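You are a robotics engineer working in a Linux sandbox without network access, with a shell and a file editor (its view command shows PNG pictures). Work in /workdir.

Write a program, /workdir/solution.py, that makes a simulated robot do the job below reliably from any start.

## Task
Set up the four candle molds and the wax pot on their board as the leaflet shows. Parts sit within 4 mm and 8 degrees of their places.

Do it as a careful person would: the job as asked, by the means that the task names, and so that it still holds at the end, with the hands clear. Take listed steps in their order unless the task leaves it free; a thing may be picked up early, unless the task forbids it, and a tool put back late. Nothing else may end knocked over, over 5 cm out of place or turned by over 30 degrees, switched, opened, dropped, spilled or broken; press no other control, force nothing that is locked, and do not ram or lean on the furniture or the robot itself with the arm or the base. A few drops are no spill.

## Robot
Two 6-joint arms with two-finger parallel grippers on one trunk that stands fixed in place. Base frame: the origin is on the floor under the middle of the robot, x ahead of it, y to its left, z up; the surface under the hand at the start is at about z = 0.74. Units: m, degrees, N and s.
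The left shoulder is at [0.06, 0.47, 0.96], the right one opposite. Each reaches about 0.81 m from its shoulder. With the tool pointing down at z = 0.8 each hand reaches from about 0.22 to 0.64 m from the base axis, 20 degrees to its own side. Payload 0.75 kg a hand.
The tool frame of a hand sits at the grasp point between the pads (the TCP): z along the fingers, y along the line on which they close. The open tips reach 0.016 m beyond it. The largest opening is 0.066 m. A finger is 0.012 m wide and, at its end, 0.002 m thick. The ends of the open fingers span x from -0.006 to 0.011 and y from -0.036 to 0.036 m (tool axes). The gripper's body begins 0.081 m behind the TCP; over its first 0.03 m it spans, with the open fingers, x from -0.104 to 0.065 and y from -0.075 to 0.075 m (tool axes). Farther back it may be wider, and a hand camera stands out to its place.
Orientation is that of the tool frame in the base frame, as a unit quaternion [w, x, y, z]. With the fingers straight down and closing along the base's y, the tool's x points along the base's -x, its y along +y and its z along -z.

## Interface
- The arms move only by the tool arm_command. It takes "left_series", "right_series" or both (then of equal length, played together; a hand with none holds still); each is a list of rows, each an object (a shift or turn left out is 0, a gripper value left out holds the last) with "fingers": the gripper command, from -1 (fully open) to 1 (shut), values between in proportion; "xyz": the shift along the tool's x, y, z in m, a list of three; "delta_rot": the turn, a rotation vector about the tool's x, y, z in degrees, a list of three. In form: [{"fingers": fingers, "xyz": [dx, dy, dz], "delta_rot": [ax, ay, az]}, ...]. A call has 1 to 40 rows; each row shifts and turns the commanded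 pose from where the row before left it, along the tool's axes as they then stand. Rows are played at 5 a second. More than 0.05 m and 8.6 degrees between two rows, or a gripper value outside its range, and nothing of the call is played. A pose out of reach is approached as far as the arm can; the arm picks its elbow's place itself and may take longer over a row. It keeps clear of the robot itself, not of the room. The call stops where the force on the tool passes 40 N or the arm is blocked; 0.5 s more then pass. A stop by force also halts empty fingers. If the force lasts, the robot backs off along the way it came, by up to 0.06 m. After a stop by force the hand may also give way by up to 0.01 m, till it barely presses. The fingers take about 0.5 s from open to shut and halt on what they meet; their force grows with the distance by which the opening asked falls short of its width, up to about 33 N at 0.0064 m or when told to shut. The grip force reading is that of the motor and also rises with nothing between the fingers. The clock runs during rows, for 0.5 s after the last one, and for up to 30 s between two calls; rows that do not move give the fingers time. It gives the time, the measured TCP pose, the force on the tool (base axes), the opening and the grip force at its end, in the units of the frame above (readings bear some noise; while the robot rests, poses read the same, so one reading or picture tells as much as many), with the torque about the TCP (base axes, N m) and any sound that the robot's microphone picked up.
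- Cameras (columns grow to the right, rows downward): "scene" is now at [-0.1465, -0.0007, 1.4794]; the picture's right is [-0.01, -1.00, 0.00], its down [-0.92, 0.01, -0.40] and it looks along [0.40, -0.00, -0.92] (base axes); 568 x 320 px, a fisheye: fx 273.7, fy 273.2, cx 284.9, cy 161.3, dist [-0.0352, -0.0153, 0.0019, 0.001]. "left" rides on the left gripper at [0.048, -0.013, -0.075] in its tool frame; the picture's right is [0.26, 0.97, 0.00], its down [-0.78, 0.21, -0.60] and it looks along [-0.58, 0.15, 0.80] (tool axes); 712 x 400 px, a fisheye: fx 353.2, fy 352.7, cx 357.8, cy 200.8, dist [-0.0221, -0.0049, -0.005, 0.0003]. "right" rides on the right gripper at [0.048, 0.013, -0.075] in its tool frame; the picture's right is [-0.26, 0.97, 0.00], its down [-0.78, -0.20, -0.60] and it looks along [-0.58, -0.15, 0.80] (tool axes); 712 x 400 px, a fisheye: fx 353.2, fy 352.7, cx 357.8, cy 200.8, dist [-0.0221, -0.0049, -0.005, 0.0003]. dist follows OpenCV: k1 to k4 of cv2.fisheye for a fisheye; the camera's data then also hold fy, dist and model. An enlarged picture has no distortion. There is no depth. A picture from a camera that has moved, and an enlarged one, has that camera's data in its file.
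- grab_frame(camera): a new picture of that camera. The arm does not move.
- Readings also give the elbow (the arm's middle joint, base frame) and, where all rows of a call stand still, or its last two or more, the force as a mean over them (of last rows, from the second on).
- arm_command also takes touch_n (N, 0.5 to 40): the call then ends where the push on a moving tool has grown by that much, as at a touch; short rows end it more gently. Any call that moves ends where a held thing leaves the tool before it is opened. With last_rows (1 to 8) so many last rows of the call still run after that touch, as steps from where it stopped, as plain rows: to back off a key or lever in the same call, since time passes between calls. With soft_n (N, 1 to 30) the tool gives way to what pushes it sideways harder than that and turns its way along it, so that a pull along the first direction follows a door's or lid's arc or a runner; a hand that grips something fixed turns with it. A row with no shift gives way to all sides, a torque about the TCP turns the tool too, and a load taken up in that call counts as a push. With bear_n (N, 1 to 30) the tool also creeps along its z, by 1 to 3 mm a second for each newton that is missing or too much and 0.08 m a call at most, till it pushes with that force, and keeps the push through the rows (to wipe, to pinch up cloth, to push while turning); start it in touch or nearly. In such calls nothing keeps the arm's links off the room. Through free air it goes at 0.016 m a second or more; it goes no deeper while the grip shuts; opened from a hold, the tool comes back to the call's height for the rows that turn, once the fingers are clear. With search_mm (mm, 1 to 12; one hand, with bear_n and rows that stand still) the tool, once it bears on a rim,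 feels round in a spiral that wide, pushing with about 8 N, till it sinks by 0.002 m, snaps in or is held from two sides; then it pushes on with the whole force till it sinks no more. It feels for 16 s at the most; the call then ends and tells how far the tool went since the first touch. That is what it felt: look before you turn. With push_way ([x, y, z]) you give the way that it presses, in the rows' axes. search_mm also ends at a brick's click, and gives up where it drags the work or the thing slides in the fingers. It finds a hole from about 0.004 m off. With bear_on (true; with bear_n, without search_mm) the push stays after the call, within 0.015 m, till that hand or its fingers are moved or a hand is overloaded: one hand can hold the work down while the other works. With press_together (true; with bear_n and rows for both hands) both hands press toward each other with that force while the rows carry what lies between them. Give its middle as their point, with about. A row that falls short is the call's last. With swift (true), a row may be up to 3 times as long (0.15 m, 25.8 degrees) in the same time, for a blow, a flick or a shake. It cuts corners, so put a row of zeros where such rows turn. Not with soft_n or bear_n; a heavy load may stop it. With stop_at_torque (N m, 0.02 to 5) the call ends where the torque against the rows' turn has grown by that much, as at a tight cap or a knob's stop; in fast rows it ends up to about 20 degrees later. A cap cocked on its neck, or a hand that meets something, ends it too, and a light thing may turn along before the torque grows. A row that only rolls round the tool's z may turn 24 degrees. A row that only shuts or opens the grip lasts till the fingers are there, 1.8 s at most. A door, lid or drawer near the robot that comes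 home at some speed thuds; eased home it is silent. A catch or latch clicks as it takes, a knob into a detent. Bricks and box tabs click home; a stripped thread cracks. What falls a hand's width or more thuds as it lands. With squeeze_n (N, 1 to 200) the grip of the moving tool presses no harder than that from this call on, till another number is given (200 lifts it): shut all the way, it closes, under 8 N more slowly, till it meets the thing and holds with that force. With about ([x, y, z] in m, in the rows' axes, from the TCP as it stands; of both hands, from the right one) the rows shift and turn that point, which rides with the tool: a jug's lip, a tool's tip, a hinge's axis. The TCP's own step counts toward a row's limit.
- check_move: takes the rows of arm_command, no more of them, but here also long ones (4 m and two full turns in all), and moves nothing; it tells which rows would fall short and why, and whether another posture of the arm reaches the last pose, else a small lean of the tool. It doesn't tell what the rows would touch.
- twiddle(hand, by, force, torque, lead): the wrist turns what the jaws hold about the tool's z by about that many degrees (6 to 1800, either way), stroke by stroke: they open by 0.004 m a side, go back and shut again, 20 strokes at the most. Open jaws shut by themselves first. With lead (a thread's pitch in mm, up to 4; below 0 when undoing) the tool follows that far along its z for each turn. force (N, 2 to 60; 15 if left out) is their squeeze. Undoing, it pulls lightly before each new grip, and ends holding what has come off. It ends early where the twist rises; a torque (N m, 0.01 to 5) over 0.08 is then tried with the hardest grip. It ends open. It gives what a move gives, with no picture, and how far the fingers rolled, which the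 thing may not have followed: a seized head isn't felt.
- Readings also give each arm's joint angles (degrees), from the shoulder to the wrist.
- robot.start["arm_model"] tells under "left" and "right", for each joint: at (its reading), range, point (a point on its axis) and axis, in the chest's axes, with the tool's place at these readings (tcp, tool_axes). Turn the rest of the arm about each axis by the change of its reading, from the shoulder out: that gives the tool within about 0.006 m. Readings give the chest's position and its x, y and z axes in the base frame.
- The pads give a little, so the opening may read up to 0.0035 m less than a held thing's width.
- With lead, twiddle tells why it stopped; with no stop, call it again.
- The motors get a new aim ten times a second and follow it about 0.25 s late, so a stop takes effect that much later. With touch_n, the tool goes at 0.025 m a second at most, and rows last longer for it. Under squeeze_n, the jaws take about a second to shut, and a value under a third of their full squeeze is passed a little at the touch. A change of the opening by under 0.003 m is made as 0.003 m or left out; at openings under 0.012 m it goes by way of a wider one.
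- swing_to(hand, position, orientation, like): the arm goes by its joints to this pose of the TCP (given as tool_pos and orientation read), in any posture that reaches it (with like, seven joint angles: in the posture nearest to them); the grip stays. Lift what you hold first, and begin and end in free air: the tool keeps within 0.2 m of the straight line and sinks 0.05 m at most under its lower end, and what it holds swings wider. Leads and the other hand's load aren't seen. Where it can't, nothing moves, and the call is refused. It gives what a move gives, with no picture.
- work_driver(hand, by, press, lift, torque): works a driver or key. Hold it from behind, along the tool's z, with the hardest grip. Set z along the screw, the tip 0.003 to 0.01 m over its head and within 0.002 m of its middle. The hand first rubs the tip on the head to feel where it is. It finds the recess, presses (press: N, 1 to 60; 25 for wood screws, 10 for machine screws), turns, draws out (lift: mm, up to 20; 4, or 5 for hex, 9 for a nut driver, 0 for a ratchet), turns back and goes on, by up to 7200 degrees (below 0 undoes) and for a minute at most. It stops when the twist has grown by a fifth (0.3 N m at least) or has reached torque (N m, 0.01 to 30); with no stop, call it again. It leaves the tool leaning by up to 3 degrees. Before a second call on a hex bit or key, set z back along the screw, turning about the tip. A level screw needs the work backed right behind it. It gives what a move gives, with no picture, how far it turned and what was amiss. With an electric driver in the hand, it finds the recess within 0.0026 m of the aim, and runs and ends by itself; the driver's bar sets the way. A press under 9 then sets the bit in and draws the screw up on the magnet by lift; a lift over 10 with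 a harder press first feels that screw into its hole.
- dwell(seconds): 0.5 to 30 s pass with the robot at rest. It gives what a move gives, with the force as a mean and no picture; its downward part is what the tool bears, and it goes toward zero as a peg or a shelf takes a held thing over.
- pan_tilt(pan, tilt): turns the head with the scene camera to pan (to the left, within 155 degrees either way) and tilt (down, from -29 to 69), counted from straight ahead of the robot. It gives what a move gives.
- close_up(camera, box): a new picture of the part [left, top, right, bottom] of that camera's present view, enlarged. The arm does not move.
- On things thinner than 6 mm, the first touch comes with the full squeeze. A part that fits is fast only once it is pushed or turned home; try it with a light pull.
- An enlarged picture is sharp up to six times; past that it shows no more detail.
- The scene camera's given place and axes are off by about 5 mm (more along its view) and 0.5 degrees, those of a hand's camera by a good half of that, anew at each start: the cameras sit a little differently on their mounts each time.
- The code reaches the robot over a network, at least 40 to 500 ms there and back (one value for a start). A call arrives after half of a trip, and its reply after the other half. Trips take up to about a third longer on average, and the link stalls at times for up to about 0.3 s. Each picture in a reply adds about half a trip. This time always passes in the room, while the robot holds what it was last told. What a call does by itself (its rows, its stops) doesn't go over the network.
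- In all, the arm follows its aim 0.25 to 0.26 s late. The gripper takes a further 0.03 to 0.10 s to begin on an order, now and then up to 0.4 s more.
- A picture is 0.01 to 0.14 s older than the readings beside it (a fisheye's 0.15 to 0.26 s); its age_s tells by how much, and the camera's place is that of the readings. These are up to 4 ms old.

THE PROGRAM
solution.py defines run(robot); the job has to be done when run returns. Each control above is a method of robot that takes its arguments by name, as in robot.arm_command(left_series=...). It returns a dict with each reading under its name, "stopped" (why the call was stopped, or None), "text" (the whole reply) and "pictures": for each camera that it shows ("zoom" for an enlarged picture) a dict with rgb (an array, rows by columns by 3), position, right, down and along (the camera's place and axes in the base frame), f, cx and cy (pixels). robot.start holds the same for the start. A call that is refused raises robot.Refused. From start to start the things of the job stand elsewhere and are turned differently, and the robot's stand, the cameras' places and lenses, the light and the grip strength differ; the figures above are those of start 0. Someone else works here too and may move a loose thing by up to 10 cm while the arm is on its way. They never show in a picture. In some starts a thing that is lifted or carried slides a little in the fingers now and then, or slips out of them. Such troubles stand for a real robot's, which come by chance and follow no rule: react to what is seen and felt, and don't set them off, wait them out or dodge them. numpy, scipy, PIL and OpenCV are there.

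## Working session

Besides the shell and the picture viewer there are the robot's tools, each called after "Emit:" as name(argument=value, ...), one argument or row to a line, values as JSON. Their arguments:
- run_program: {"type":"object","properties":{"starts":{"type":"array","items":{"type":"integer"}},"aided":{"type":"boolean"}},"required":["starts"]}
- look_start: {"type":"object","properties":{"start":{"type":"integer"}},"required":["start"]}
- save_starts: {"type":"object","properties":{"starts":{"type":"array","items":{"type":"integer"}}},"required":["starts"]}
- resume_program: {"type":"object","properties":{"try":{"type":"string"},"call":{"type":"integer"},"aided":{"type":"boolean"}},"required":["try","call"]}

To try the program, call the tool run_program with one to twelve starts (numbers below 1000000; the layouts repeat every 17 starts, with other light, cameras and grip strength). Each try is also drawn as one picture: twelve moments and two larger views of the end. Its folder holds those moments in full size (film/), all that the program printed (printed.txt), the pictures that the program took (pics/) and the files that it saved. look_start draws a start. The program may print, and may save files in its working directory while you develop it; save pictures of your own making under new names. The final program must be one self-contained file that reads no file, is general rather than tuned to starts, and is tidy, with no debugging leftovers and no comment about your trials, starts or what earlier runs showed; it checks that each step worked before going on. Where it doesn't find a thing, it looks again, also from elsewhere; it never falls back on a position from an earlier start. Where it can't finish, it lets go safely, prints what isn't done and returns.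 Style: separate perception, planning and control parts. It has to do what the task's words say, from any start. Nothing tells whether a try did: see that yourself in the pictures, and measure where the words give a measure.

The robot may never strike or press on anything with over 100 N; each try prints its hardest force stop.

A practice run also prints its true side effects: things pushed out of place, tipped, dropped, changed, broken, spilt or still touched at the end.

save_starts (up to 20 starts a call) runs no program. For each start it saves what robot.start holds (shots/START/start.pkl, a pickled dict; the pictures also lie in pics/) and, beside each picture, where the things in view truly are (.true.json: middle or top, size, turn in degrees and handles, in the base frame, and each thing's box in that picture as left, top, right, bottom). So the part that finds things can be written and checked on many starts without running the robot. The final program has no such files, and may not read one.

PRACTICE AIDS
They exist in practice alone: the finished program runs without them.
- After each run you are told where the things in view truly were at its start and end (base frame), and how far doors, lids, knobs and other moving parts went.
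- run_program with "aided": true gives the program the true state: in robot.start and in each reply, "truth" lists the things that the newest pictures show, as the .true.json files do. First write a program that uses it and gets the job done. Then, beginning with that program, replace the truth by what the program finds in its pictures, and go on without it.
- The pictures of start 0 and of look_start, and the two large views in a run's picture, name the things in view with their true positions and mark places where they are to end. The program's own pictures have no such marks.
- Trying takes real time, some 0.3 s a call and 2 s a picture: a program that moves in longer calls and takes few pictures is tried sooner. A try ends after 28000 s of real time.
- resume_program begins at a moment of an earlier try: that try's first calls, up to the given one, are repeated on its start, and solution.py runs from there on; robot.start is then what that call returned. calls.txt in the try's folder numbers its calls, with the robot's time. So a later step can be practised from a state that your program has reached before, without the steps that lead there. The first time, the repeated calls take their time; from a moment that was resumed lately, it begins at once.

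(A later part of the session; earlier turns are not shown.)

```bash
cd /workdir; cat src/30_view.py
```

```text
# ======================================================================================================================
# Perception: pictures, and fitting models to them
# ======================================================================================================================

FAINT = 3.0 ** 2
CLEARLY_BETTER = 0.12


class View:
    """An enlarged picture, which has no distortion."""

    def __init__(self, picture, camera):
        self.camera = camera
        self.rgb = cv2.GaussianBlur(picture["rgb"].astype(np.float32), (0, 0), 0.9)
        self.size = np.array(self.rgb.shape[1::-1])
        self.focal, self.centre = float(picture["f"]), np.array([picture["cx"], picture["cy"]], np.float32)
        self.white = white_of(picture["rgb"])
        self.masks, self.fields = {}, {}

    def project(self, points):
        return points[..., :2] / np.maximum(points[..., 2:], 1e-4) * self.focal + self.centre

    def normals(self, points, tangents):
        """Unit normals in the picture of edges that are given in the camera's frame."""
        along = tangents[..., :2] * points[..., 2:] - points[..., :2] * tangents[..., 2:]
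        return unit(np.stack([along[..., 1], -along[..., 0]], axis=-1))

    def contains(self, points, border=4):
        pixels = self.project(points)
        return (points[..., 2] > 0.01) & ((pixels > border) & (pixels < self.size - 1 - border)).all(axis=-1)

    def mask(self, colour):
        """Which pixels have one of the COLOURS."""
        if colour not in self.masks:
            if "hsv" not in self.masks:
                self.masks["hsv"] = cv2.split(cv2.cvtColor(self.rgb / self.white / 255, cv2.COLOR_RGB2HSV))
            hue, saturation, value = self.masks["hsv"]
            hues, saturations = COLOURS[colour]
            self.masks[colour] = (((hue - hues[0]) % 360 <= hues[1] - hues[0]) & (value > 0.06)
                                  & (saturation >= saturations[0]) & (saturation <= saturations[1])).astype(np.uint8)
        return self.masks[colour]

    def near(self, colour):
        """1 on and just beside pixels of the colour, else 0."""
        if colour is None:
            return np.ones(self.rgb.shape[:2], np.float32)
        return cv2.dilate(self.mask(colour), np.ones((7, 7), np.uint8)).astype(np.float32)

    def edge_field(self, colour, blur):
        """Edge directions as doubled angles, weighted by contrast and blurred; at half the picture's size."""
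        blur = max(0.6, round(blur) / 2)
        if (colour, blur) not in self.fields:
            small = cv2.resize(self.rgb, None, fx=0.5, fy=0.5, interpolation=cv2.INTER_AREA)
            dx, dy = (cv2.Sobel(small, cv2.CV_32F, *order) / 8 for order in ((1, 0), (0, 1)))
            xx, yy, xy = (dx * dx).sum(axis=2), (dy * dy).sum(axis=2), (dx * dy).sum(axis=2)
            weight = self.near(colour)[::2, ::2] / (xx + yy + FAINT + 12 * np.median(xx + yy)) * max(1.0, blur)
            self.fields = {(colour, blur): cv2.GaussianBlur(np.dstack([xx - yy, 2 * xy]) * weight[..., None], (0, 0), blur)}
        return self.fields[colour, blur]

    def agreement(self, points, tangents, poses, colour, blur):
        """How well the picture's edges agree with a thing's, for each of many poses of it."""
        every, edge_field, scores = len(points) // 150 + 1, self.edge_field(colour, blur), []
        points, tangents = (np.c_[array, np.full(len(array), last)][::every].T.astype(np.float32)
                            for array, last in ((points, 1), (tangents, 0)))
        lens = np.c_[np.diag([self.focal / 2, self.focal / 2, 0])[:, :2], np.r_[(self.centre - 0.5) / 2, 1]]
        projection = lens @ inverse(self.camera.pose)[:3]
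        for chunk in np.array_split(poses, len(poses) // 300 + 1):
            rows = np.ascontiguousarray((projection @ chunk).transpose(1, 0, 2), np.float32).reshape(-1, 4)
            (x, y, depth), (dx, dy, dz) = ((rows @ array).reshape(3, len(chunk), -1) for array in (points, tangents))
            depth = np.maximum(depth, 1e-4)
            x, y = x / depth, y / depth
            dx, dy = dx - x * dz, dy - y * dz
            found = cv2.remap(edge_field, x, y, cv2.INTER_LINEAR)
            xx, yy = dx * dx, dy * dy
            matches = (found[..., 0] * (yy - xx) - found[..., 1] * 2 * dx * dy) / (xx + yy + 1e-6)
            scores.append(np.clip(matches, -0.2, 0.8).mean(axis=1))
        return np.concatenate(scores)

    def edges_across(self, pixels, normals, reach, colour):
        """Offsets and weights of the strongest edges on lines of the given reach through the pixels."""
        offsets = np.arange(-reach - 2, reach + 3)
        lines = pixels[:, None] + offsets[None, :, None] * normals[:, None]
        sideways = (normals[:, ::-1] * (1, -1))[:, None]
        profile = np.mean([sample(self.rgb, lines + k * sideways) for k in (-2.5, 0, 2.5)], axis=0)
        slope = np.linalg.norm(profile[:, 2:] - profile[:, :-2], axis=2) / 2
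        before, here, after = slope[:, :-2], slope[:, 1:-1], slope[:, 2:]
        strength = np.where((here > before) & (here >= after) & (here > 1.3), here, 0)
        strength = strength * sample(self.near(colour), lines[:, 2:-2])
        exact = offsets[2:-2] + np.clip(0.5 * (before - after) / np.minimum(before - 2 * here + after, -1e-6), -1, 1)
        best = np.argsort(-strength, axis=1)[:, :5]
        strength = np.take_along_axis(strength, best, axis=1)
        return np.take_along_axis(exact, best, axis=1), strength / (strength + 4.0)


def camera_pose(picture):
    axes = Rotation.from_matrix(np.column_stack([picture["right"], picture["down"], picture["along"]]))
    return pose(picture["position"], axes.as_matrix())


def sample(image, pixels):
    return cv2.remap(image, pixels.astype(np.float32), None, cv2.INTER_LINEAR, borderMode=cv2.BORDER_REPLICATE)


def white_of(rgb):
    """The colour cast of a picture, from its greyish pixels."""
    pixels = rgb[::4, ::4].reshape(-1, 3).astype(np.float32) + 1
    grey = pixels[(pixels.min(axis=1) > 0.8 * pixels.max(axis=1)) & (pixels.min(axis=1) > 70)]
    return np.median(grey / grey.mean(axis=1, keepdims=True), axis=0) if len(grey) > 200 else np.ones(3, np.float32)


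class Lens:
    """The fisheye of one camera, for choosing the part of its view to enlarge."""

    def __init__(self, picture):
        self.matrix = np.array([[picture["f"], 0, picture["cx"]], [0, picture["fy"], picture["cy"]], [0, 0, 1]], float)
        self.distortion, self.size = np.array(picture["dist"], float), np.array(picture["rgb"].shape[1::-1])

    def project(self, points):
        flat = points[:, :2] / np.maximum(points[:, 2:], 0.01)
        return cv2.fisheye.distortPoints(flat[None], self.matrix, self.distortion)[0]

    def contains(self, points):
        pixels = self.project(points)
        return ((pixels > 5) & (pixels < self.size - 5)).all(axis=1)

    def box_round(self, points, margin):
        """A square within the picture round points in the camera's frame, with a margin in pixels."""
        pixels = np.clip(self.project(points), 0, self.size)
        side = int(np.clip(np.ptp(pixels, axis=0).max() + 2 * margin, self.size[0] / 5, self.size[1]))
        left, top = np.clip((pixels.min(axis=0) + pixels.max(axis=0) - side) / 2, 0, self.size - side).astype(int)
        return [int(left), int(top), int(left) + side, int(top) + side]


class Body:
    """A camera or a thing. If it has a base, it keeps its local pose on that as the base moves."""

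    def __init__(self, local, shape=None, base=None):
        self.local, self.shape, self.base = local, shape, base

    @property
    def pose(self):
        return self.base.pose @ self.local if self.base else self.local

    @pose.setter
    def pose(self, where):
        self.local = inverse(self.base.pose) @ where if self.base else where

    def put_on(self, base):
        where, self.base = self.pose, base
        self.pose = where


class Doubt:
    """How far a body may be from its present pose: standard deviations along and about the axes of a pivot."""

    def __init__(self, body, pivot, deviations):
        self.hinge, self.pivot, self.deviations = inverse(body.pose) @ pivot, pivot, deviations

    def rows(self, body):
        """Weighted equations that draw the body back to where it was."""
        return (step_transfer(self.hinge) / self.deviations[:, None],
                step_between(body.pose @ self.hinge, self.pivot) / self.deviations)


def sliding(thing, shift, turn, tilt=0.05):
    """The doubt about a thing that may have slid by millimetres, and turned or tilted by degrees, where it stands."""
    return Doubt(thing, pose(thing.pose[:3, 3]), spread((shift, shift, 0.2), (tilt, tilt, turn)))


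class Sighting:
    """The edges of one thing in one picture."""

    def __init__(self, view, thing, blockers=()):
        self.view, self.camera, self.thing, self.blockers = view, view.camera, thing, blockers
        self.pick_edges()

    def relative(self):
        return inverse(self.camera.pose) @ self.thing.pose

    def pick_edges(self, most=420):
        """Takes the model's edge points that should be visible, spread evenly over their length in the picture."""
        relative = self.relative()
        points, tangents = self.thing.shape.edges(inverse(relative)[:3, 3])
        seen = carry(relative, points)
        lengths = np.linalg.norm(np.cross(seen, tangents @ relative[:3, :3].T), axis=1) / (seen ** 2).sum(axis=1)
        keep = np.flatnonzero(self.view.contains(seen))
        for other in self.blockers:
            if other is not self.thing and len(keep):
                into_other = inverse(other.pose)
                there = carry(into_other @ self.thing.pose, points[keep])
                keep = keep[~other.shape.hides(carry(into_other, self.camera.pose[:3, 3]), there, 0.6 * MM)]
        self.in_sight = lengths[keep].sum() / (lengths.sum() + 1e-9)
        if len(keep):
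            spacing = max(np.percentile(lengths[keep], 70), lengths[keep].sum() / most)
            keep = keep[np.diff(np.cumsum(lengths[keep]) // spacing, prepend=-1) > 0]
        self.points, self.tangents = points[keep], tangents[keep]

    def scale(self):
        """Pixels to the metre at the thing."""
        return self.view.focal / np.median(carry(self.relative(), self.points)[:, 2])

    def find(self, pivot, *plays):
        """Moves the thing, within its play along and about the pivot's axes, to where it is seen; gives the support.

        Each further play is a wider one, which counts only if it explains the picture clearly better.
        """
        start, best = self.thing.pose, (-1.0, None)
        for play in plays:
            if best[0] + CLEARLY_BETTER < 1:
                self.thing.pose = start
                doubt = Doubt(self.thing, pivot, play / 2.5 + spread(0.05, 0.02))
                self.pick_edges()
                self.thing.pose = sweep([self], pivot, play) @ start
                fit([self], {self.thing: doubt})
                if (support := self.support()) > best[0] + CLEARLY_BETTER:
                    best = support, self.thing.pose
        support, self.thing.pose = best
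        return support

    def agreement(self, poses, blur):
        return self.view.agreement(self.points, self.tangents, poses, self.thing.shape.colour, blur)

    def measure(self, reach):
        """Looks for edges within reach (in pixels) of where the model's edges fall."""
        relative = self.relative()
        seen = carry(relative, self.points)
        self.pixels = self.view.project(seen)
        self.normals = self.view.normals(seen, self.tangents @ relative[:3, :3].T)
        self.offsets, self.weights = self.view.edges_across(self.pixels, self.normals, reach, self.thing.shape.colour)

    def misfit(self, tolerance):
        """For each model point the way to its likeliest edge, in pixels, and how far that match is trusted."""
        moved = ((self.view.project(carry(self.relative(), self.points)) - self.pixels) * self.normals).sum(axis=1)
        gaps = self.offsets - moved[:, None]
        trust = self.weights / (1 + (gaps / tolerance) ** 2) ** 2
        best = trust.argmax(axis=1)[:, None]
        return np.take_along_axis(gaps, best, axis=1)[:, 0], np.take_along_axis(trust, best, axis=1)[:, 0]

    def slopes(self):
        """How the edges move, in pixels, with a step of the camera and with a step of the thing."""
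        relative = self.relative()
        seen = carry(relative, self.points)
        pull = np.c_[self.normals, -(self.normals * seen[:, :2]).sum(axis=1) / seen[:, 2]] * self.view.focal
        pull /= seen[:, 2:]
        local = pull @ relative[:3, :3]
        return -np.c_[pull, np.cross(seen, pull)], np.c_[local, np.cross(self.points, local)]

    def share_on_edges(self):
        if len(self.points) < 12:
            return 0.0
        self.measure(4)
        limit = max(1.2, 0.3 * MM * self.scale())
        return float(((np.abs(self.offsets) < limit) & (self.weights > 0.3)).any(axis=1).mean())

    def support(self):
        """The share of the model's visible edge points that lie on an edge of the picture."""
        self.pick_edges()
        return self.share_on_edges()

    def traces(self, reach):
        """Place and direction of the edges in the picture, so scaled that 15 degrees count as much as the reach."""
        relative = self.relative()
        seen = carry(relative, self.points)
        x, y = self.view.normals(seen, self.tangents @ relative[:3, :3].T).T
        return np.c_[self.view.project(seen), 2 * reach * (x * x - y * y), 4 * reach * x * y]

    def merit(self, expected=False):
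        """How surely the thing is there, from 0 to 1, going by the edges that no known thing would explain as well.

        It counts against it if those are only a part of its edges, unless it is expected there.
        """
        self.pick_edges()
        if len(self.points) < 12:
            return 0.0
        reach, others = 3 * MM * self.scale(), [other for other in self.blockers if other is not self.thing]
        known = np.vstack([np.zeros((1, 4)), *(Sighting(self.view, other, others).traces(reach) for other in others)])
        own = KDTree(known).query(self.traces(reach))[0] > reach
        self.points, self.tangents = self.points[own], self.tangents[own]
        support, weight = self.share_on_edges(), 1 if expected else (1 + self.in_sight * own.mean()) / 2
        return weight * (support + self.agreement(self.thing.pose[None], 1)[0]) / 2 if support else 0.0


def sweep(sightings, pivot, play, finest=0.5 * MM, tries=8000):
    """The motion of a thing, within its play along and about the pivot's axes, that best matches its sightings.

    A coarse grid of motions is tried, then ever finer ones round the best few; a small motion wins a tie.
    """
    sightings = [sighting for sighting in sightings if len(sighting.points) >= 12]
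    if not sightings:
        return np.eye(4)
    at_pivot = inverse(pivot) @ sightings[0].thing.pose
    points = carry(at_pivot, sightings[0].points)
    levers = np.r_[1, 1, 1, [np.linalg.norm(np.delete(points, axis, axis=1), axis=1).mean() + MM for axis in range(3)]]
    stride = finest
    while np.prod(2 * np.round(play * levers / stride) + 1) > tries:
        stride *= 1.1
    steps = grid(play, stride / levers)
    while True:
        poses = pivot @ poses_of(steps) @ at_pivot
        scores = np.mean([sighting.agreement(poses, stride * sighting.scale()) for sighting in sightings], axis=0)
        scores -= 0.03 * ((steps / (play + 1e-9)) ** 2).sum(axis=1)
        if stride <= finest:
            return poses[scores.argmax()] @ inverse(sightings[0].thing.pose)
        best = peaks(steps * levers / stride, scores, 1.5, 14)
        stride *= 0.6
        steps = (steps[best, None] + grid(np.minimum(play, stride / levers), stride / levers)).reshape(-1, 6)


def fit(sightings, doubts, reaches=(1 * MM, 0.6 * MM, 0.35 * MM)):
    """Moves the doubted bodies so that the models' edges meet those in the pictures; gives each one's covariance."""
    place = {body: slice(6 * i, 6 * i + 6) for i, body in enumerate(doubts)}
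    for reach in reaches:
        for sighting in sightings:
            sighting.pick_edges()
        pixels = {sighting: max(1.5, reach * sighting.scale()) for sighting in sightings if len(sighting.points) >= 6}
        for sighting in pixels:
            sighting.measure(int(1.5 * pixels[sighting]) + 2)
        for tightness in (1.0, 0.8, 0.65, 0.5):
            rows, gaps = [], []
            for body, doubt in doubts.items():
                rows.append(np.zeros((6, 6 * len(doubts))))
                rows[-1][:, place[body]], gap = doubt.rows(body)
                gaps.append(gap)
            for sighting in pixels:
                gap, trust = sighting.misfit(max(1.0, tightness * pixels[sighting]))
                weight = np.sqrt(trust * min(1.0, 60 / len(gap))) / max(1.5, 0.4 * MM * sighting.scale())
                rows.append(np.zeros((len(gap), 6 * len(doubts))))
                gaps.append(gap * weight)
                for body, slope in zip((sighting.camera, sighting.thing), sighting.slopes()):
                    if body in place:
                        rows[-1][:, place[body]] = slope * weight[:, None]
            rows = np.vstack(rows)
            covariance = np.linalg.inv(rows.T @ rows)
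            step = covariance @ rows.T @ np.concatenate(gaps)
            for body in doubts:
                body.pose = nudged(body.pose, step[place[body]])
    return {body: covariance[place[body], place[body]] for body in doubts}


def step_transfer(relative):
    """Turns a small step of a frame into the step of another frame that rides on it at the relative pose."""
    back = relative[:3, :3].T
    lever = np.cross(relative[:3, 3], np.eye(3))
    return np.block([[back, back @ lever], [np.zeros((3, 3)), back]])


def grid(ranges, strides):
    """All points on a grid within the ranges on both sides of zero."""
    axes = [np.arange(-count, count + 1) * stride for count, stride in zip(np.round(ranges / strides), strides)]
    return np.stack(np.meshgrid(*axes, indexing="ij"), axis=-1).reshape(-1, len(axes))


def poses_of(steps):
    poses = np.tile(np.eye(4), (len(steps), 1, 1))
    poses[:, :3, :3], poses[:, :3, 3] = Rotation.from_rotvec(steps[:, 3:]).as_matrix(), steps[:, :3]
    return poses


def peaks(points, scores, radius, count):
    """The indices of the points with the best scores, no two of them within the radius."""
    order, best = np.argsort(-scores)[:5000], []
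    while len(order) and len(best) < count:
        best.append(order[0])
        order = order[np.linalg.norm(points[order] - points[order[0]], axis=1) > radius]
    return best
```

```bash
cd /workdir; cat src/31_search.py src/60_control.py
```

```text
# ======================================================================================================================
# Perception: searching the table
# ======================================================================================================================

WHOLE_TABLE = np.array([(0.2, -0.7), (0.85, 0.7)])


class Thing(Body):
    """A thing of some kind. While it is lost, its pose is the last one known.

    Its berths are the poses on other things in which it has sat, or was about to. If it has fallen, it may lie anyhow.
    """

    def __init__(self, kind, local, base=None, lost=False):
        super().__init__(local, kind.shape, base)
        self.kind, self.lost, self.handled, self.fell_from = kind, lost, False, None
        self.berths = {base: local} if base else {}

    def fall(self):
        self.put_on(None)
        self.lost, self.fell_from = True, self.pose

    def middle(self):
        return carry(self.pose, self.shape.middle)

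    def corners(self):
        return carry(self.pose, self.shape.corners)

    def skin(self):
        return carry(self.pose, self.shape.skin)

    def distance(self, points):
        return self.shape.distance(carry(inverse(self.pose), points))

    def overlaps(self, other):
        return np.linalg.norm(self.middle() - other.middle()) < 24 * MM or other.distance(self.skin()).min() < -1.5 * MM


def likely_spots(view, shape, area, stride, known):
    """Points in an area that are free of known things and where the picture has the shape's colour nearby."""
    spots = np.stack(np.meshgrid(*map(np.arange, *area, (stride, stride))), axis=-1).reshape(-1, 2)
    spots = np.c_[spots, np.full(len(spots), TABLE_Z + min(shape.size[2] / 2, 12 * MM))]
    seen = carry(inverse(view.camera.pose), spots)
    keep, radius = view.contains(seen), shape.size[:2].min() / 2
    if shape.colour:
        to_colour = cv2.distanceTransform(1 - cv2.medianBlur(view.mask(shape.colour), 3), cv2.DIST_L2, 3)
        x, y = np.clip(view.project(seen), 0, view.size - 1).astype(int).T
        keep &= to_colour[y, x] * seen[:, 2] / view.focal < 0.7 * radius + stride
    spots = spots[keep]
    for other in known:
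        spots = spots[other.distance(spots) > min(0.7 * radius, 12 * MM)]
    return spots[:, :2]


def rough_poses(view, kind, rest, area, stride, known):
    """Poses of a thing, resting as given, on a grid over an area, and their agreement with the picture."""
    camera, shape, poses, scores = view.camera, kind.shape, [np.zeros((0, 4, 4))], [np.zeros(0)]
    spots = likely_spots(view, shape, area, stride, known)
    cells, cell_of = np.unique((spots / (50 * stride)).round(), axis=0, return_inverse=True)
    folds = kind.folds if lean_of(rest) < 0.1 else 1
    turns = int(4 * shape.size.max() / 2 / stride / folds) if folds else 1
    for cell in range(len(cells)):
        here = spots[cell_of.ravel() == cell]
        blur = 0.7 * stride * view.focal / np.linalg.norm(np.r_[here.mean(axis=0), TABLE_Z] - camera.pose[:3, 3])
        for yaw in np.arange(turns) * 2 * np.pi / turns / max(folds, 1):
            typical = upright(*here.mean(axis=0), TABLE_Z, yaw) @ rest
            tried = np.tile(typical, (len(here), 1, 1))
            tried[:, :2, 3] += here - here.mean(axis=0)
            edges = shape.edges(carry(inverse(typical), camera.pose[:3, 3]), 150)
            agreement = view.agreement(*edges, tried, shape.colour, blur)
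            best = np.argsort(-agreement)[:30]
            poses.append(tried[best])
            scores.append(agreement[best])
    return np.vstack(poses), np.concatenate(scores)


def turn_handle(view, pot):
    """Turns a pot about its axis to where its handle is seen."""
    def seen(turned):
        handle = Sighting(view, Body(turned, HANDLE), [Body(turned, POT_BODY)])
        return (handle.support() - 0.3) * len(handle.points)

    pot.pose = max((nudged(pot.pose, (0, 0, 0, 0, 0, turn * DEG)) for turn in range(0, 360, 4)), key=seen)


def search(views, kind, count, known, area=WHOLE_TABLE, tips=(0,)):
    """Up to count things of a kind that rest on the table apart from the known ones, each with its merit."""
    stride, guesses, found = np.clip(kind.shape.size.max() / 22, 3 * MM, 12 * MM), [], []
    for view, tip in itertools.product(views, tips):
        poses, scores = rough_poses(view, kind, kind.resting(pose(turn=(tip * DEG, 0, 0))), area, stride, known)
        for _ in range(2 * count + 3 if len(scores) else 0):
            best = poses[scores.argmax()]
            guesses.append((scores.max(), view, Thing(kind, best)))
            turned = np.abs(poses[:, :3, :3] - best[:3, :3]).max(axis=(1, 2)) > 0.5
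            scores[(np.linalg.norm(poses[:, :3, 3] - best[:3, 3], axis=1) < 4 * stride) & ~turned] = 0
    for _, view, thing in sorted(guesses, key=lambda guess: -guess[0])[:3 * count + 4]:
        sighting = Sighting(view, thing, known)
        fit([sighting], {thing: sliding(thing, 2 * stride / MM, 10)}, (stride, 0.6 * stride, 0.4 * stride))
        found.append((sighting.merit(), sighting))
    chosen = {}
    for merit, sighting in sorted(found, key=lambda pair: -pair[0]):
        thing = sighting.thing
        if len(chosen) < count and not any(thing.overlaps(other) for other in [*known, *chosen]):
            if kind is POT:
                turn_handle(sighting.view, thing)
                fit([sighting], {thing: sliding(thing, 1, 5)})
            chosen[thing] = merit
    return chosen


def tumbles(kind, stride):
    """Rotations of a thing in all the ways that it can lie, so fine that its ends move by about a stride."""
    length, breadth = kind.shape.size.max() / 2, kind.shape.size[:2].max() / 2
    spins = np.linspace(0, 2 * np.pi / kind.folds, int(2 * np.pi * breadth / stride / kind.folds) + 1, False) if kind.folds else (0,)
    for tip in np.arange(0, (max(kind.tips) or 30) * DEG + 2 * stride / length, stride / length).clip(0, np.pi):
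        for way in np.linspace(0, 2 * np.pi, int(2 * np.pi * np.sin(tip) * length / stride) + 1, False):
            yield from (rotation((tip * np.cos(way), tip * np.sin(way), 0)) @ rotation((0, 0, spin)) for spin in spins)


def landings(thing, known, stride):
    """For each way that a fallen thing may be turned, its poses when it is let down on what lies round about."""
    centre, cell, cells = thing.fell_from[:3, 3], 3 * MM, 70
    cloud = np.vstack([other.skin() for other in known])
    cloud = cloud[(np.abs(cloud - centre)[:, :2] < cells * cell).all(axis=1)]
    heights = np.full((2 * cells + 1,) * 2, TABLE_Z, np.float32)
    np.maximum.at(heights, tuple(((cloud - centre)[:, :2] / cell + cells).round().astype(int).T), cloud[:, 2])
    heights = cv2.morphologyEx(heights, cv2.MORPH_CLOSE, np.ones((5, 5), np.uint8))
    shifts = grid(np.full(2, 0.07), np.full(2, stride))
    shifts, skin = shifts[np.linalg.norm(shifts, axis=1) < 0.07], thing.shape.skin[::len(thing.shape.skin) // 150 + 1]
    for turn in tumbles(thing.kind, stride):
        points = skin @ turn.T
        under = sample(heights, (shifts[:, None] + points[:, :2])[..., ::-1] / cell + cells)
        poses = np.tile(pose(turn=turn), (len(shifts), 1, 1))
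        poses[:, :3, 3] = np.c_[centre[:2] + shifts, (under - points[:, 2]).max(axis=1)]
        yield poses


def search_fallen(views, blockers, thing, known):
    """The merit and pose of a fallen thing, from pictures taken from several sides with what hides things in each."""
    shape, centre, stride = thing.shape, thing.fell_from[:3, 3], np.clip(thing.shape.size.max() / 12, 5 * MM, 8 * MM)

    def best_of(poses):
        scores = -0.4 * np.linalg.norm(poses[:, :2, 3] - centre[:2], axis=1)
        for view in views:
            eye = view.camera.pose[:3, 3]
            edges = shape.edges(carry(inverse(poses[len(poses) // 2]), eye), 150)
            scores += view.agreement(*edges, poses, shape.colour, 0.7 * stride * view.focal / np.linalg.norm(eye - centre)) / len(views)
        return scores.max(), poses[scores.argmax()]

    def refined(guess, play, expected=False):
        trial = Thing(thing.kind, guess)
        sightings, pivot = [Sighting(view, trial, hiding) for view, hiding in zip(views, blockers)], pose(trial.middle())
        trial.pose = sweep(sightings, pivot, play, 1.5 * MM, 2000) @ guess
        fit(sightings, {trial: Doubt(trial, pivot, play)}, (2 * MM, 1.2 * MM, 0.8 * MM))
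        found, merits = trial.pose, []
        for sighting in sightings:
            fit([sighting], {trial: Doubt(trial, pose(trial.middle()), spread(1, 0.5))}, (1.5 * MM, 0.7 * MM))
            merits.append(sighting.merit(expected))
            trial.pose = found
        taken = any(np.linalg.norm(trial.middle() - other.middle()) < 10 * MM for other in known if other.kind is thing.kind)
        return 0.0 if taken else np.mean(sorted(merits)[-2:]), found

    scores, poses = map(np.array, zip(*map(best_of, landings(thing, known, stride))))
    outlines = (poses[:, :3, :3] * shape.size / 2).reshape(-1, 9), (poses @ np.r_[shape.middle, 1])[:, :3]
    guesses = list(poses[peaks(np.hstack(outlines), scores, 2 * stride, 12)])
    berths = [base.pose @ local for base, local in thing.berths.items()]
    guesses += [best_of(np.array([raised(berth, height) for height in np.arange(0, 0.1, 0.004)]))[1] for berth in berths]
    return max([refined(guess, spread(8, 12)) for guess in guesses] + [refined(berth, spread(2, 2), True) for berth in berths],
               key=lambda pair: pair[0])
# ======================================================================================================================
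# Control
# ======================================================================================================================


class Link:
    """The robot, with its newest readings."""

    def __init__(self, robot):
        self.robot, self.readings = robot, dict(robot.start)

    def call(self, name, **arguments):
        try:
            reply = getattr(self.robot, name)(**arguments)
        except self.robot.Refused as refusal:
            raise Trouble(f"{name} was refused: {refusal}") from refusal
        self.readings.update(reply)
        return reply


class Arm:
    """Moves a soft arm to given joint readings by aiming past its sag and friction, and works its fingers."""
    SOFTNESS = np.array([0.13, 0.155, 0.135, 0.6, 0.5, 0.5]) * DEG      # per newton metre
    FRICTION = np.array([0.12, 0.1, 0.1, 0.13, 0.18, 0.2]) * DEG
    LOADED_FRICTION = np.array([0, 0.1, 0.085, 0.1, 0.1, 0]) * DEG      # per newton metre
    SLIGHTEST = np.array([0.015, 0.02, 0.03, 0.05, 0.05, 0.1]) * DEG

    def __init__(self, link, side):
        self.link, self.side, self.chain = link, side, Chain(link.readings, side)
        self.mount = inverse(tool_pose(link.readings, side)) @ camera_pose(link.readings["pictures"][side])
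        self.calibration, self.aim, self.trim, self.opening = Calibration(self.chain), None, np.zeros(6), WIDEST
        self.mount_measured, self.mishaps = False, []
        self.load = self.grip = self.first_hold = None

    def angles(self):
        return self.chain.solve(tool_pose(self.link.readings, self.side))

    def width(self):
        return max(0.0, self.link.readings[self.side + "_width"])

    def stretch_to(self, points):
        return np.linalg.norm(points[..., :2] - self.chain.shoulder[:2], axis=-1)

    def upward_force(self):
        return self.link.readings[self.side + "_wrist_force"][2]

    @property
    def pose(self):
        """Where the tool truly is."""
        return self.calibration.forward(self.angles())

    def skin(self):
        return carry(self.pose, hand_shape(round(max(self.width(), self.opening) + 10 * MM, 3)).skin)

    def pose_for(self, where):
        """The tool's pose that brings its load to this one."""
        return where @ inverse(self.load.local)

    def aim_for(self, angles, heading):
        """The pose to command so that the joints come to these angles, each moving up, down or not at all."""
        torques = self.chain.weight_torques(angles)
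        lead = heading * (self.FRICTION + self.LOADED_FRICTION * np.abs(torques))
        return self.chain.forward(angles - self.SOFTNESS * torques + lead + self.trim)

    def command(self, rows):
        aim, self.aim = self.aim, None
        for first in range(0, len(rows), 40):
            reply = self.link.call("arm_command", **{self.side + "_series": rows[first:first + 40]})
            if reply["stopped"]:
                raise Trouble(reply["stopped"])
            if "out of reach" in reply["text"]:
                raise Trouble(f"the {self.side} arm fell short")
        self.aim = aim

    def take_aim(self):
        """Sets the commanded pose, which no reading tells, to a known one where the arm is."""
        aim = self.aim_for(self.angles(), np.zeros(6))
        position, (x, y, z, w) = aim[:3, 3].round(3), Rotation.from_matrix(aim[:3, :3]).as_quat().round(3).tolist()
        try:
            self.link.call("swing_to", hand=self.side, position=position.tolist(), orientation=[w, x, y, z],
                           like=self.link.readings[self.side + "_joint angles"])
            self.aim = pose(position, Rotation.from_quat([x, y, z, w]).as_matrix())
        except Trouble:
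            self.aim = tool_pose(self.link.readings, self.side)

    def play(self, aims):
        """Commands the poses one after another, in steps that are rounded as the robot takes them."""
        if self.aim is None:
            self.take_aim()
        rows = []
        for aim in aims:
            for left in range(int(max(np.divide(apart(self.aim, aim), (0.049, 8.5 * DEG)))) + 1, 0, -1):
                step = step_between(self.aim, aim) / left
                shift, turn = step[:3].round(4), (step[3:] / DEG).round(2)
                rows.append({"xyz": shift.tolist(), "delta_rot": turn.tolist()})
                self.aim = nudged(self.aim, np.r_[shift, turn * DEG])
        self.command(rows)

    def eased(self, knots, pace):
        """Joint angles for the rows of a move through the knots that starts and ends gently."""
        tools = [self.chain.forward(angles) for angles in knots]
        lengths = np.cumsum([0] + [max(*np.divide(apart(*pair), (0.034, 7 * DEG)), 1e-6) for pair in zip(tools, tools[1:])])
        times = np.linspace(0, 1, int(1.5 * lengths[-1] / pace) + 2)[1:]
        return np.transpose([np.interp(times ** 2 * (3 - 2 * times) * lengths[-1], lengths, joint) for joint in knots.T])

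    def follow(self, sections, pace=1.0, free=True):
        """Moves through sections of joint angles and comes to rest, which takes a stretched arm longer.

        In free air it learns from how far each joint ends off.
        """
        path = [self.angles()]
        for section in sections:
            if len(section):
                path.extend(self.eased(np.vstack([path[-1], section]), pace))
        headings, reached = np.zeros((len(path), 6)), path[0]
        for i, angles in enumerate(path[1:], 1):
            moves = np.abs(angles - reached) > self.SLIGHTEST
            headings[i], reached = np.where(moves, np.sign(angles - reached), headings[i - 1]), np.where(moves, angles, reached)
        aims = [self.aim_for(angles, heading) for angles, heading in zip(path[1:], headings[1:])]
        stretched = path[-1][2] < 45 * DEG
        self.play(aims + aims[-1:] * 2 + [self.aim_for(path[-1], np.zeros(6))] * (4 if stretched else 1))
        if free:
            short = np.clip(path[-1] - self.angles(), -0.4 * DEG, 0.4 * DEG)
            self.trim = np.clip(self.trim + 0.1 * short, -0.5 * DEG, 0.5 * DEG)

    def move(self, tool, pace=0.5, free=True):
        """Moves the tool on a straight line."""
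        start = self.pose
        step = step_between(start, tool)
        shares = np.linspace(0, 1, int(np.linalg.norm(step[:3]) / 0.01) + 2)[1:]
        path = np.array([self.calibration.solve(nudged(start, step * share)) for share in shares])
        if not (np.isfinite(path).all() and (path > self.chain.low).all() and (path < self.chain.high).all()):
            raise Trouble(f"the {self.side} arm doesn't reach there")
        self.follow([path], pace, free)

    def miss(self, tool, point):
        """How far the hand is from a pose, mainly by the level distance at a point of the tool's frame."""
        now = self.pose
        return np.linalg.norm(np.r_[(carry(now, point) - carry(tool, point)) * (1, 1, 0.4), 0.02 * apart(now, tool)[1]])

    def settle(self, tool, point, tolerance, free=True):
        """Repeats the move to a pose till the hand is near enough, asking a little less each time."""
        for attempt in range(10):
            if self.miss(tool, point) > tolerance + attempt * 0.1 * MM:
                self.move(tool, free=free)

    def set_fingers(self, opening):
        if opening != self.opening:
            self.opening = opening
            self.command([{"fingers": 1 - 2 * opening / WIDEST}])
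```

```bash
cd /workdir; cat src/40_kin.py; sed -n 1,200p src/50_plan.py
```

```text
# ======================================================================================================================
# Kinematics
# ======================================================================================================================


def tool_pose(reply, side):
    w, x, y, z = reply[side + "_orientation"]
    return pose(reply[side + "_tool_pos"], Rotation.from_quat([x, y, z, w]).as_matrix())


class Chain:
    """The joints of one arm. Angles are in radians and leave out the joint that is locked."""

    def __init__(self, start, side):
        model = start["arm_model"][side]
        chest = pose(start["chest position"], np.array(start["chest axes"]).T)
        self.moving = [i for i, (low, high) in enumerate(model["range"]) if high > low]
        self.rest = np.array(model["at"])[self.moving] * DEG
        self.low, self.high = np.array(model["range"])[self.moving].T * DEG
        self.points = carry(chest, np.array(model["point"])[self.moving])
        self.axes = unit(np.array(model["axis"])[self.moving] @ chest[:3, :3].T)
        self.tool = chest @ pose(model["tcp"], Rotation.from_matrix(np.array(model["tool_axes"]).T).as_matrix())
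        self.measure_links()

    def links(self, angles):
        """The tool's pose, and the joints' points and axes, at these angles."""
        frame, points, axes = np.eye(4), np.empty((6, 3)), np.empty((6, 3))
        for i, (point, axis, change) in enumerate(zip(self.points, self.axes, angles - self.rest)):
            points[i], axes[i] = frame[:3, :3] @ point + frame[:3, 3], frame[:3, :3] @ axis
            turn = rotation(axis * change)
            frame = frame @ pose(point - turn @ point, turn)
        return frame @ self.tool, points, axes

    def forward(self, angles):
        return self.links(angles)[0]

    def jacobian(self, angles):
        """The tool's pose, and how it shifts and turns in the base's axes with each joint."""
        tool, points, axes = self.links(angles)
        return tool, np.hstack([np.cross(axes, tool[:3, 3] - points), axes]).T

    def measure_links(self):
        """Finds the measures that the closed-form inverse needs, from the posture with a level forearm."""
        tool, points, axes = self.links(np.array([0, 0, 90, 0, 90, 0]) * DEG)
        self.shoulder, self.upper_arm = points[1], (points[2] - points[1])[[0, 2]]
        self.forearm, self.hand = np.linalg.norm(points[4] - points[2]), np.linalg.norm(tool[:3, 3] - points[4])
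        self.signs = np.sign(axes[np.arange(6), [2, 1, 1, 0, 1, 2]]) * (1, 1, 1, 1, 1, -1)

    def solve(self, tools):
        """Joint angles, with the elbow up and the wrist bent down, for one or many poses; NaN if out of reach."""
        wrist = tools[..., :3, 3] - self.hand * tools[..., :3, 2] - self.shoulder
        out, up = np.hypot(wrist[..., 0], wrist[..., 1]), wrist[..., 2]
        span, upper = np.hypot(out, up), np.linalg.norm(self.upper_arm)
        opening = (upper ** 2 + span ** 2 - self.forearm ** 2) / (2 * upper * span)
        rise = np.arctan2(up, out) + np.arccos(np.where(np.abs(opening) < 1, opening, np.nan))
        pan = np.arctan2(wrist[..., 1], wrist[..., 0])
        lift = np.arctan2(self.upper_arm[1], self.upper_arm[0]) - rise
        pitch = np.arctan2(upper * np.sin(rise) - up, out - upper * np.cos(rise))
        along = np.stack([np.cos(pan) * np.cos(pitch), np.sin(pan) * np.cos(pitch), -np.sin(pitch)], axis=-1)
        side = np.stack([-np.sin(pan), np.cos(pan), 0 * pan], axis=-1)
        seen = np.stack([along, side, np.cross(along, side)], axis=-2) @ tools[..., :3, :3]
        roll = np.arctan2(seen[..., 1, 2], -seen[..., 2, 2])
        bend = np.arccos(np.clip(seen[..., 0, 2], -1, 1))
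        spin = np.arctan2(seen[..., 0, 1], -seen[..., 0, 0])
        return np.stack([pan, lift, pitch - lift + np.pi / 2, roll, bend, spin], axis=-1) * self.signs

    def weight_torques(self, angles):
        """The torque of the arm's own weight about each joint."""
        tool, points, axes = self.links(angles)
        ends = np.vstack([points[1:], tool[:3, 3]])
        centres = ends[:-1] + np.array([0.75, 0.5, 0.5, 0.4, 0.0])[:, None] * np.diff(ends, axis=0)
        centres[-1] = carry(tool, (-0.005, 0, -0.115))
        forces = np.outer((0.8, 0.32, 0.41, 0.12, 0.6), (0, 0, -9.81))
        return np.array([axes[i] @ np.cross(centres - points[i], forces)[max(0, i - 1):].sum(axis=0) for i in range(6)])


class Calibration:
    """Where a hand truly is at given joint readings, as learned from pictures.

    The readings are taken to be off by a shift of the base, an offset of each joint and a small step of the tool.
    """
    DEVIATIONS = np.r_[[8 * MM] * 3, [2 * DEG] * 6, spread(0.7, 0.3)]
    UNEXPLAINED = np.diag(spread(0.5, 0.12) ** 2)

    def __init__(self, chain):
        self.chain, self.errors, self.samples = chain, np.zeros(15), []
        self.covariance = np.diag(self.DEVIATIONS ** 2)

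    def forward(self, angles):
        return shifted(nudged(self.chain.forward(angles + self.errors[3:9]), self.errors[9:]), self.errors[:3])

    def solve(self, tools):
        step = inverse(nudged(np.eye(4), self.errors[9:]))
        return self.chain.solve(pose(-self.errors[:3]) @ tools @ step) - self.errors[3:9]

    def slopes(self, angles):
        """How the tool steps with each of the errors."""
        tool, jacobian = self.chain.jacobian(angles + self.errors[3:9])
        into_tool = np.kron(np.eye(2), tool[:3, :3].T)
        return np.c_[into_tool[:, :3], into_tool @ jacobian, np.eye(6)]

    def deviations(self, angles):
        """How far the tool may be from where it is reckoned to be."""
        slopes = self.slopes(angles)
        return np.sqrt(np.diag(slopes @ self.covariance @ slopes.T + self.UNEXPLAINED))

    def learn(self, angles, seen, covariance):
        """Takes in that the tool was seen at a pose while its joints read these angles."""
        self.samples.append((angles, seen, np.linalg.inv(covariance + self.UNEXPLAINED)))
        for _ in range(3):
            known, pull = np.diag(self.DEVIATIONS ** -2.0), -self.errors * self.DEVIATIONS ** -2.0
            for angles, seen, weight in self.samples:
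                slopes = self.slopes(angles)
                known = known + slopes.T @ weight @ slopes
                pull = pull + slopes.T @ weight @ step_between(self.forward(angles), seen)
            self.covariance = np.linalg.inv(known)
            self.errors = self.errors + self.covariance @ pull
# ======================================================================================================================
# Planning
# ======================================================================================================================

STAND_OFF = 40 * MM
HOVER = 14 * MM
LIFT = 35 * MM
MEETING_COST = 10
LEDGE = np.array([0.18, 0.82])      # x and z of the front edge of the robot's own deck
MEETING_POSES = np.array([pose((x, y, 0.94), turn) for x, y in ((0.33, 0), (0.42, 0), (0.37, -0.1), (0.37, 0.1))
                          for turn in Rotation.random(1000, 0).as_matrix()])


def backed(tool, distance):
    return tool @ pose((0, 0, -distance))


def canted(seat, angle):
    """The pose, a little above its seat, in which a part is let go that is canted by so many degrees."""
    return seat @ pose((0, 0, (6 + 0.4 * abs(angle)) * MM), (angle * DEG, 0, 0)) @ pose((0, 0, -6 * MM))


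def ledge_gap(tools):
    """How far a hand stays from where the robot's guard would stop it for the sake of its deck."""
    corners = hand_shape(WIDEST).corners
    beyond = tools[..., ::2, :3] @ corners.T + (tools[..., ::2, 3] - LEDGE)[..., None]
    return np.linalg.norm(np.maximum(beyond, 0), axis=-2).min(axis=-1)


def posture_cost(arm, tools):
    """How awkward poses are for an arm; infinite where they are out of reach or too near a limit or the deck."""
    angles = arm.calibration.solve(tools)
    _, lift, elbow, roll, bend, spin = np.moveaxis(angles / DEG, -1, 0)
    allowed = np.array((np.abs(lift) < 69) & (elbow > 21) & (elbow < 148) & (np.abs(roll) < 130) & (bend > 25) & (bend < 120)
                       & (np.abs(spin) < 165))
    near_deck = allowed & (tools[..., 0, 3] < 0.45)
    allowed[near_deck] = ledge_gap(tools[near_deck]) > 22 * MM
    strains = ((45 - elbow) / 12, (elbow - 130) / 15, (bend - 100) / 10, (50 - bend) / 12, np.abs(roll) / 60,
               (np.abs(spin) - 110) / 35, (np.abs(lift) - 64) / 3)
    tried_before = sum(np.abs(angles - mishap).max(axis=-1) < 15 * DEG for mishap in arm.mishaps)
    return np.where(allowed, sum(np.maximum(strain, 0) ** 2 for strain in strains) + 3 * tried_before, np.inf)


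def clearance(tool, width, cloud):
    """How far a hand stays from the points of a cloud; below zero if it would run into them or the table."""
    hand = hand_shape(round(width, 3))
    if carry(tool, hand.corners)[:, 2].min() < TABLE_Z - 1.5 * MM:
        return -1.0
    points = carry(inverse(tool), cloud)
    points = points[(np.abs(points - (-0.02, 0, -0.11)) < (0.13, 0.12, 0.17)).all(axis=1)]
    return hand.distance(points).min(initial=0.04)


def blind_cost(kind, grip):
    """How badly the hand's camera sees the foot of a part that is held so."""
    x, _, z = inverse(grip.tool)[:3, 3] - (0.048, 0, -0.075)
    angle = np.arctan2(-x, z) / DEG
    return (max(0, 10 - angle) / 4) ** 2 + (max(0, angle - 24) / 6) ** 2 * (kind.shape.size[2] > 0.06)


@dataclass(eq=False)
class Stance:
    """An arm that holds a part at a pose with a grip."""
    arm: "Arm"
    grip: Grip
    where: np.ndarray
    cost: float

    def tool(self):
        return self.where @ self.grip.tool


@dataclass(eq=False)
class Plan:
    """How a part is taken and put down, and the pairs of stances that pass it from hand to hand in between."""
    take: Stance
    put: Stance
    meetings: tuple = ()
    arrives: bool = True


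class Stances:
    """The ways in which an arm can hold a part at a pose, or one that looks alike, and lift it by some height."""

    def __init__(self, arm, kind, grips, where, lift, cloud, extras=0.0, cants=(0,)):
        self.arm, self.grips, self.cloud, self.best = arm, grips, cloud, {}
        self.poses = np.array([canted(alike, cant) for alike in kind.alike(where) for cant in cants])
        tools = self.poses[None] @ np.array([grip.tool for grip in grips])[:, None]
        costs = [posture_cost(arm, at) for at in (tools, raised(tools, lift), backed(tools, STAND_OFF))]
        leans = np.arccos(np.clip(-tools[..., 2, 2], -1, 1))
        self.costs = np.mean(costs, axis=0) + (leans / (25 * DEG)) ** 2 + np.reshape(extras, (-1, 1))
        self.costs += np.resize(np.divide(cants, 3) ** 2, len(self.poses))
        self.bounds = self.costs.min(axis=1)

    def with_grip(self, index):
        """The best stance with one of the grips that keeps the hand clear of other things."""
        if index not in self.best:
            grip = self.grips[index]
            best = Stance(self.arm, grip, None, np.inf)
            for i in np.argsort(self.costs[index]):
                if self.costs[index, i] >= best.cost:
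                    break
                tool = self.poses[i] @ grip.tool
                gap = min(clearance(tool, grip.opening, self.cloud), clearance(tool, grip.width, self.cloud),
                          clearance(backed(tool, STAND_OFF), grip.opening, self.cloud) - 6 * MM)
                cost = self.costs[index, i] + (max(0, 12 * MM - gap) / (4 * MM)) ** 2
                if gap > 1.5 * MM and cost < best.cost:
                    best = Stance(self.arm, grip, self.poses[i], cost)
            self.best[index] = best
        return self.best[index]

    def all(self):
        return sorted((stance for stance in map(self.with_grip, range(len(self.grips))) if stance.cost < np.inf),
                      key=lambda stance: stance.cost + stance.grip.cost)


class Holding(Stances):
    """The one way in which an arm holds a part already."""

    def __init__(self, arm, grips):
        self.arm, self.grips = arm, grips
        self.bounds = np.array([0 if grip is arm.grip else np.inf for grip in grips])
        self.best = {index: Stance(arm, grip, None, self.bounds[index]) for index, grip in enumerate(grips)}


def same_grip(all_takes, all_puts):
    """The cheapest cost and pair of stances that share an arm and a grip."""
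    best = np.inf, None, None
    for takes, puts in itertools.product(all_takes, all_puts):
        bounds = takes.bounds + puts.bounds + [grip.cost for grip in takes.grips]
        for index in np.argsort(bounds):
            if takes.arm is not puts.arm or bounds[index] >= best[0]:
                break
            take, put = takes.with_grip(index), puts.with_grip(index)
            best = min(best, (take.cost + put.cost + take.grip.cost, take, put), key=lambda option: option[0])
    return best


class Planner:
    def __init__(self, scene, arms):
        self.scene, self.arms = scene, arms

    def nearest_arm(self, point):
        return min(self.arms, key=lambda arm: arm.stretch_to(point))

    def next_place(self, places):
        """The open place of the leaflet's earliest unfinished step that is the hardest to reach."""
        def stretch(place):
            point = self.scene.seat(place)[:3, 3]
            return self.nearest_arm(point).stretch_to(point)

        still_open = [place for place in places if place not in self.scene.placed]
        return max((place for place in still_open if place.kind is still_open[0].kind), key=stretch)

    def parts_for(self, place, places):
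        """The loose parts that fit a place, best first.

        That is one in a hand, else one handled before, else the one as far left among them as the place among its like.
        """
        parts = sorted(self.scene.loose(place.kind), key=lambda part: part.pose[1, 3])
        others = [other for other in places if other.kind is place.kind and other not in self.scene.placed]
        rank = sum(self.scene.seat(other)[1, 3] < self.scene.seat(place)[1, 3] - 0.01 for other in others)
        return ([part for part in parts if part.base in self.arms]
                or sorted(parts, key=lambda part: (not part.handled, abs(parts.index(part) - rank))))

    def guides_offset(self, guides):
        """How far the tops of the parts in the given places stand aside from where they belong, on the board."""
        offsets = [np.zeros(3)] * (not guides)
        for guide in guides:
            top = (0, 0, guide.kind.shape.size[2])
            offsets.append(carry(self.scene.placed[guide].local, top) - carry(guide.seat, top))
        return np.mean(offsets, axis=0) * (1, 1, 0)

    def plan(self, part, place, setbacks):
        """The easiest way to bring a part to a place, or None. The more setbacks, the sooner it is gripped anew."""
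        kind, cloud, holder = part.kind, self.scene.cloud(without=part), part.base if part.base in self.arms else None
        grips = kind.grips + ([holder.grip] if holder else [] if part.fell_from is None else kind.spare_grips)
        takes = [Holding(holder, grips)] if holder else [Stances(arm, kind, grips, part.pose, LIFT, cloud) for arm in self.arms]
        blind = [blind_cost(kind, grip) for grip in grips]
        puts = [Stances(arm, kind, grips, self.scene.seat(place), max(place.gates) + HOVER, cloud, blind, kind.cants)
                for arm in self.arms]
        cost, take, put = same_grip(takes, puts)
        options = [(cost + (4 * setbacks ** 2 if holder else 0), Plan(take, put))]
        if options[0][0] > 14 and 0 in kind.tips:
            options.append(self.by_table(kind, takes, puts, cloud))
        if min(cost for cost, _ in options) > (60 if 0 in kind.tips else 14):
            options.append(self.by_air(kind, takes, puts))
        cost, plan = min(options, key=lambda option: option[0])
        return plan if cost < np.inf else None

    def free_poses(self, kind, cloud):
        """Upright poses for a thing at a few free spots amid the others on the table, which both arms reach well."""
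        table = ConvexHull([self.scene.leaflet.pose[:2, 3], *self.scene.footprints]).equations
        spots = np.array(list(itertools.product(np.arange(0.26, 0.7, 0.015), np.arange(-0.2, 0.21, 0.015))))
        spots = spots[(spots @ table[:, :2].T + table[:, 2] < 0).all(axis=1)]
        room = KDTree(cloud[:, :2]).query(spots)[0] - np.linalg.norm(kind.shape.corners[:, :2], axis=1).max()
        awkward = sum(arm.stretch_to(spots) ** 2 for arm in self.arms) + 3 * np.maximum(0, 0.03 - room)
        roomy, yaws = room > 8 * MM, np.arange(0, 360 / kind.folds, 30) * DEG if kind.folds else (0,)
        return [upright(*spots[roomy][index], TABLE_Z, yaw)
                for index in peaks(spots[roomy], -awkward[roomy], 0.05, 6) for yaw in yaws]
```

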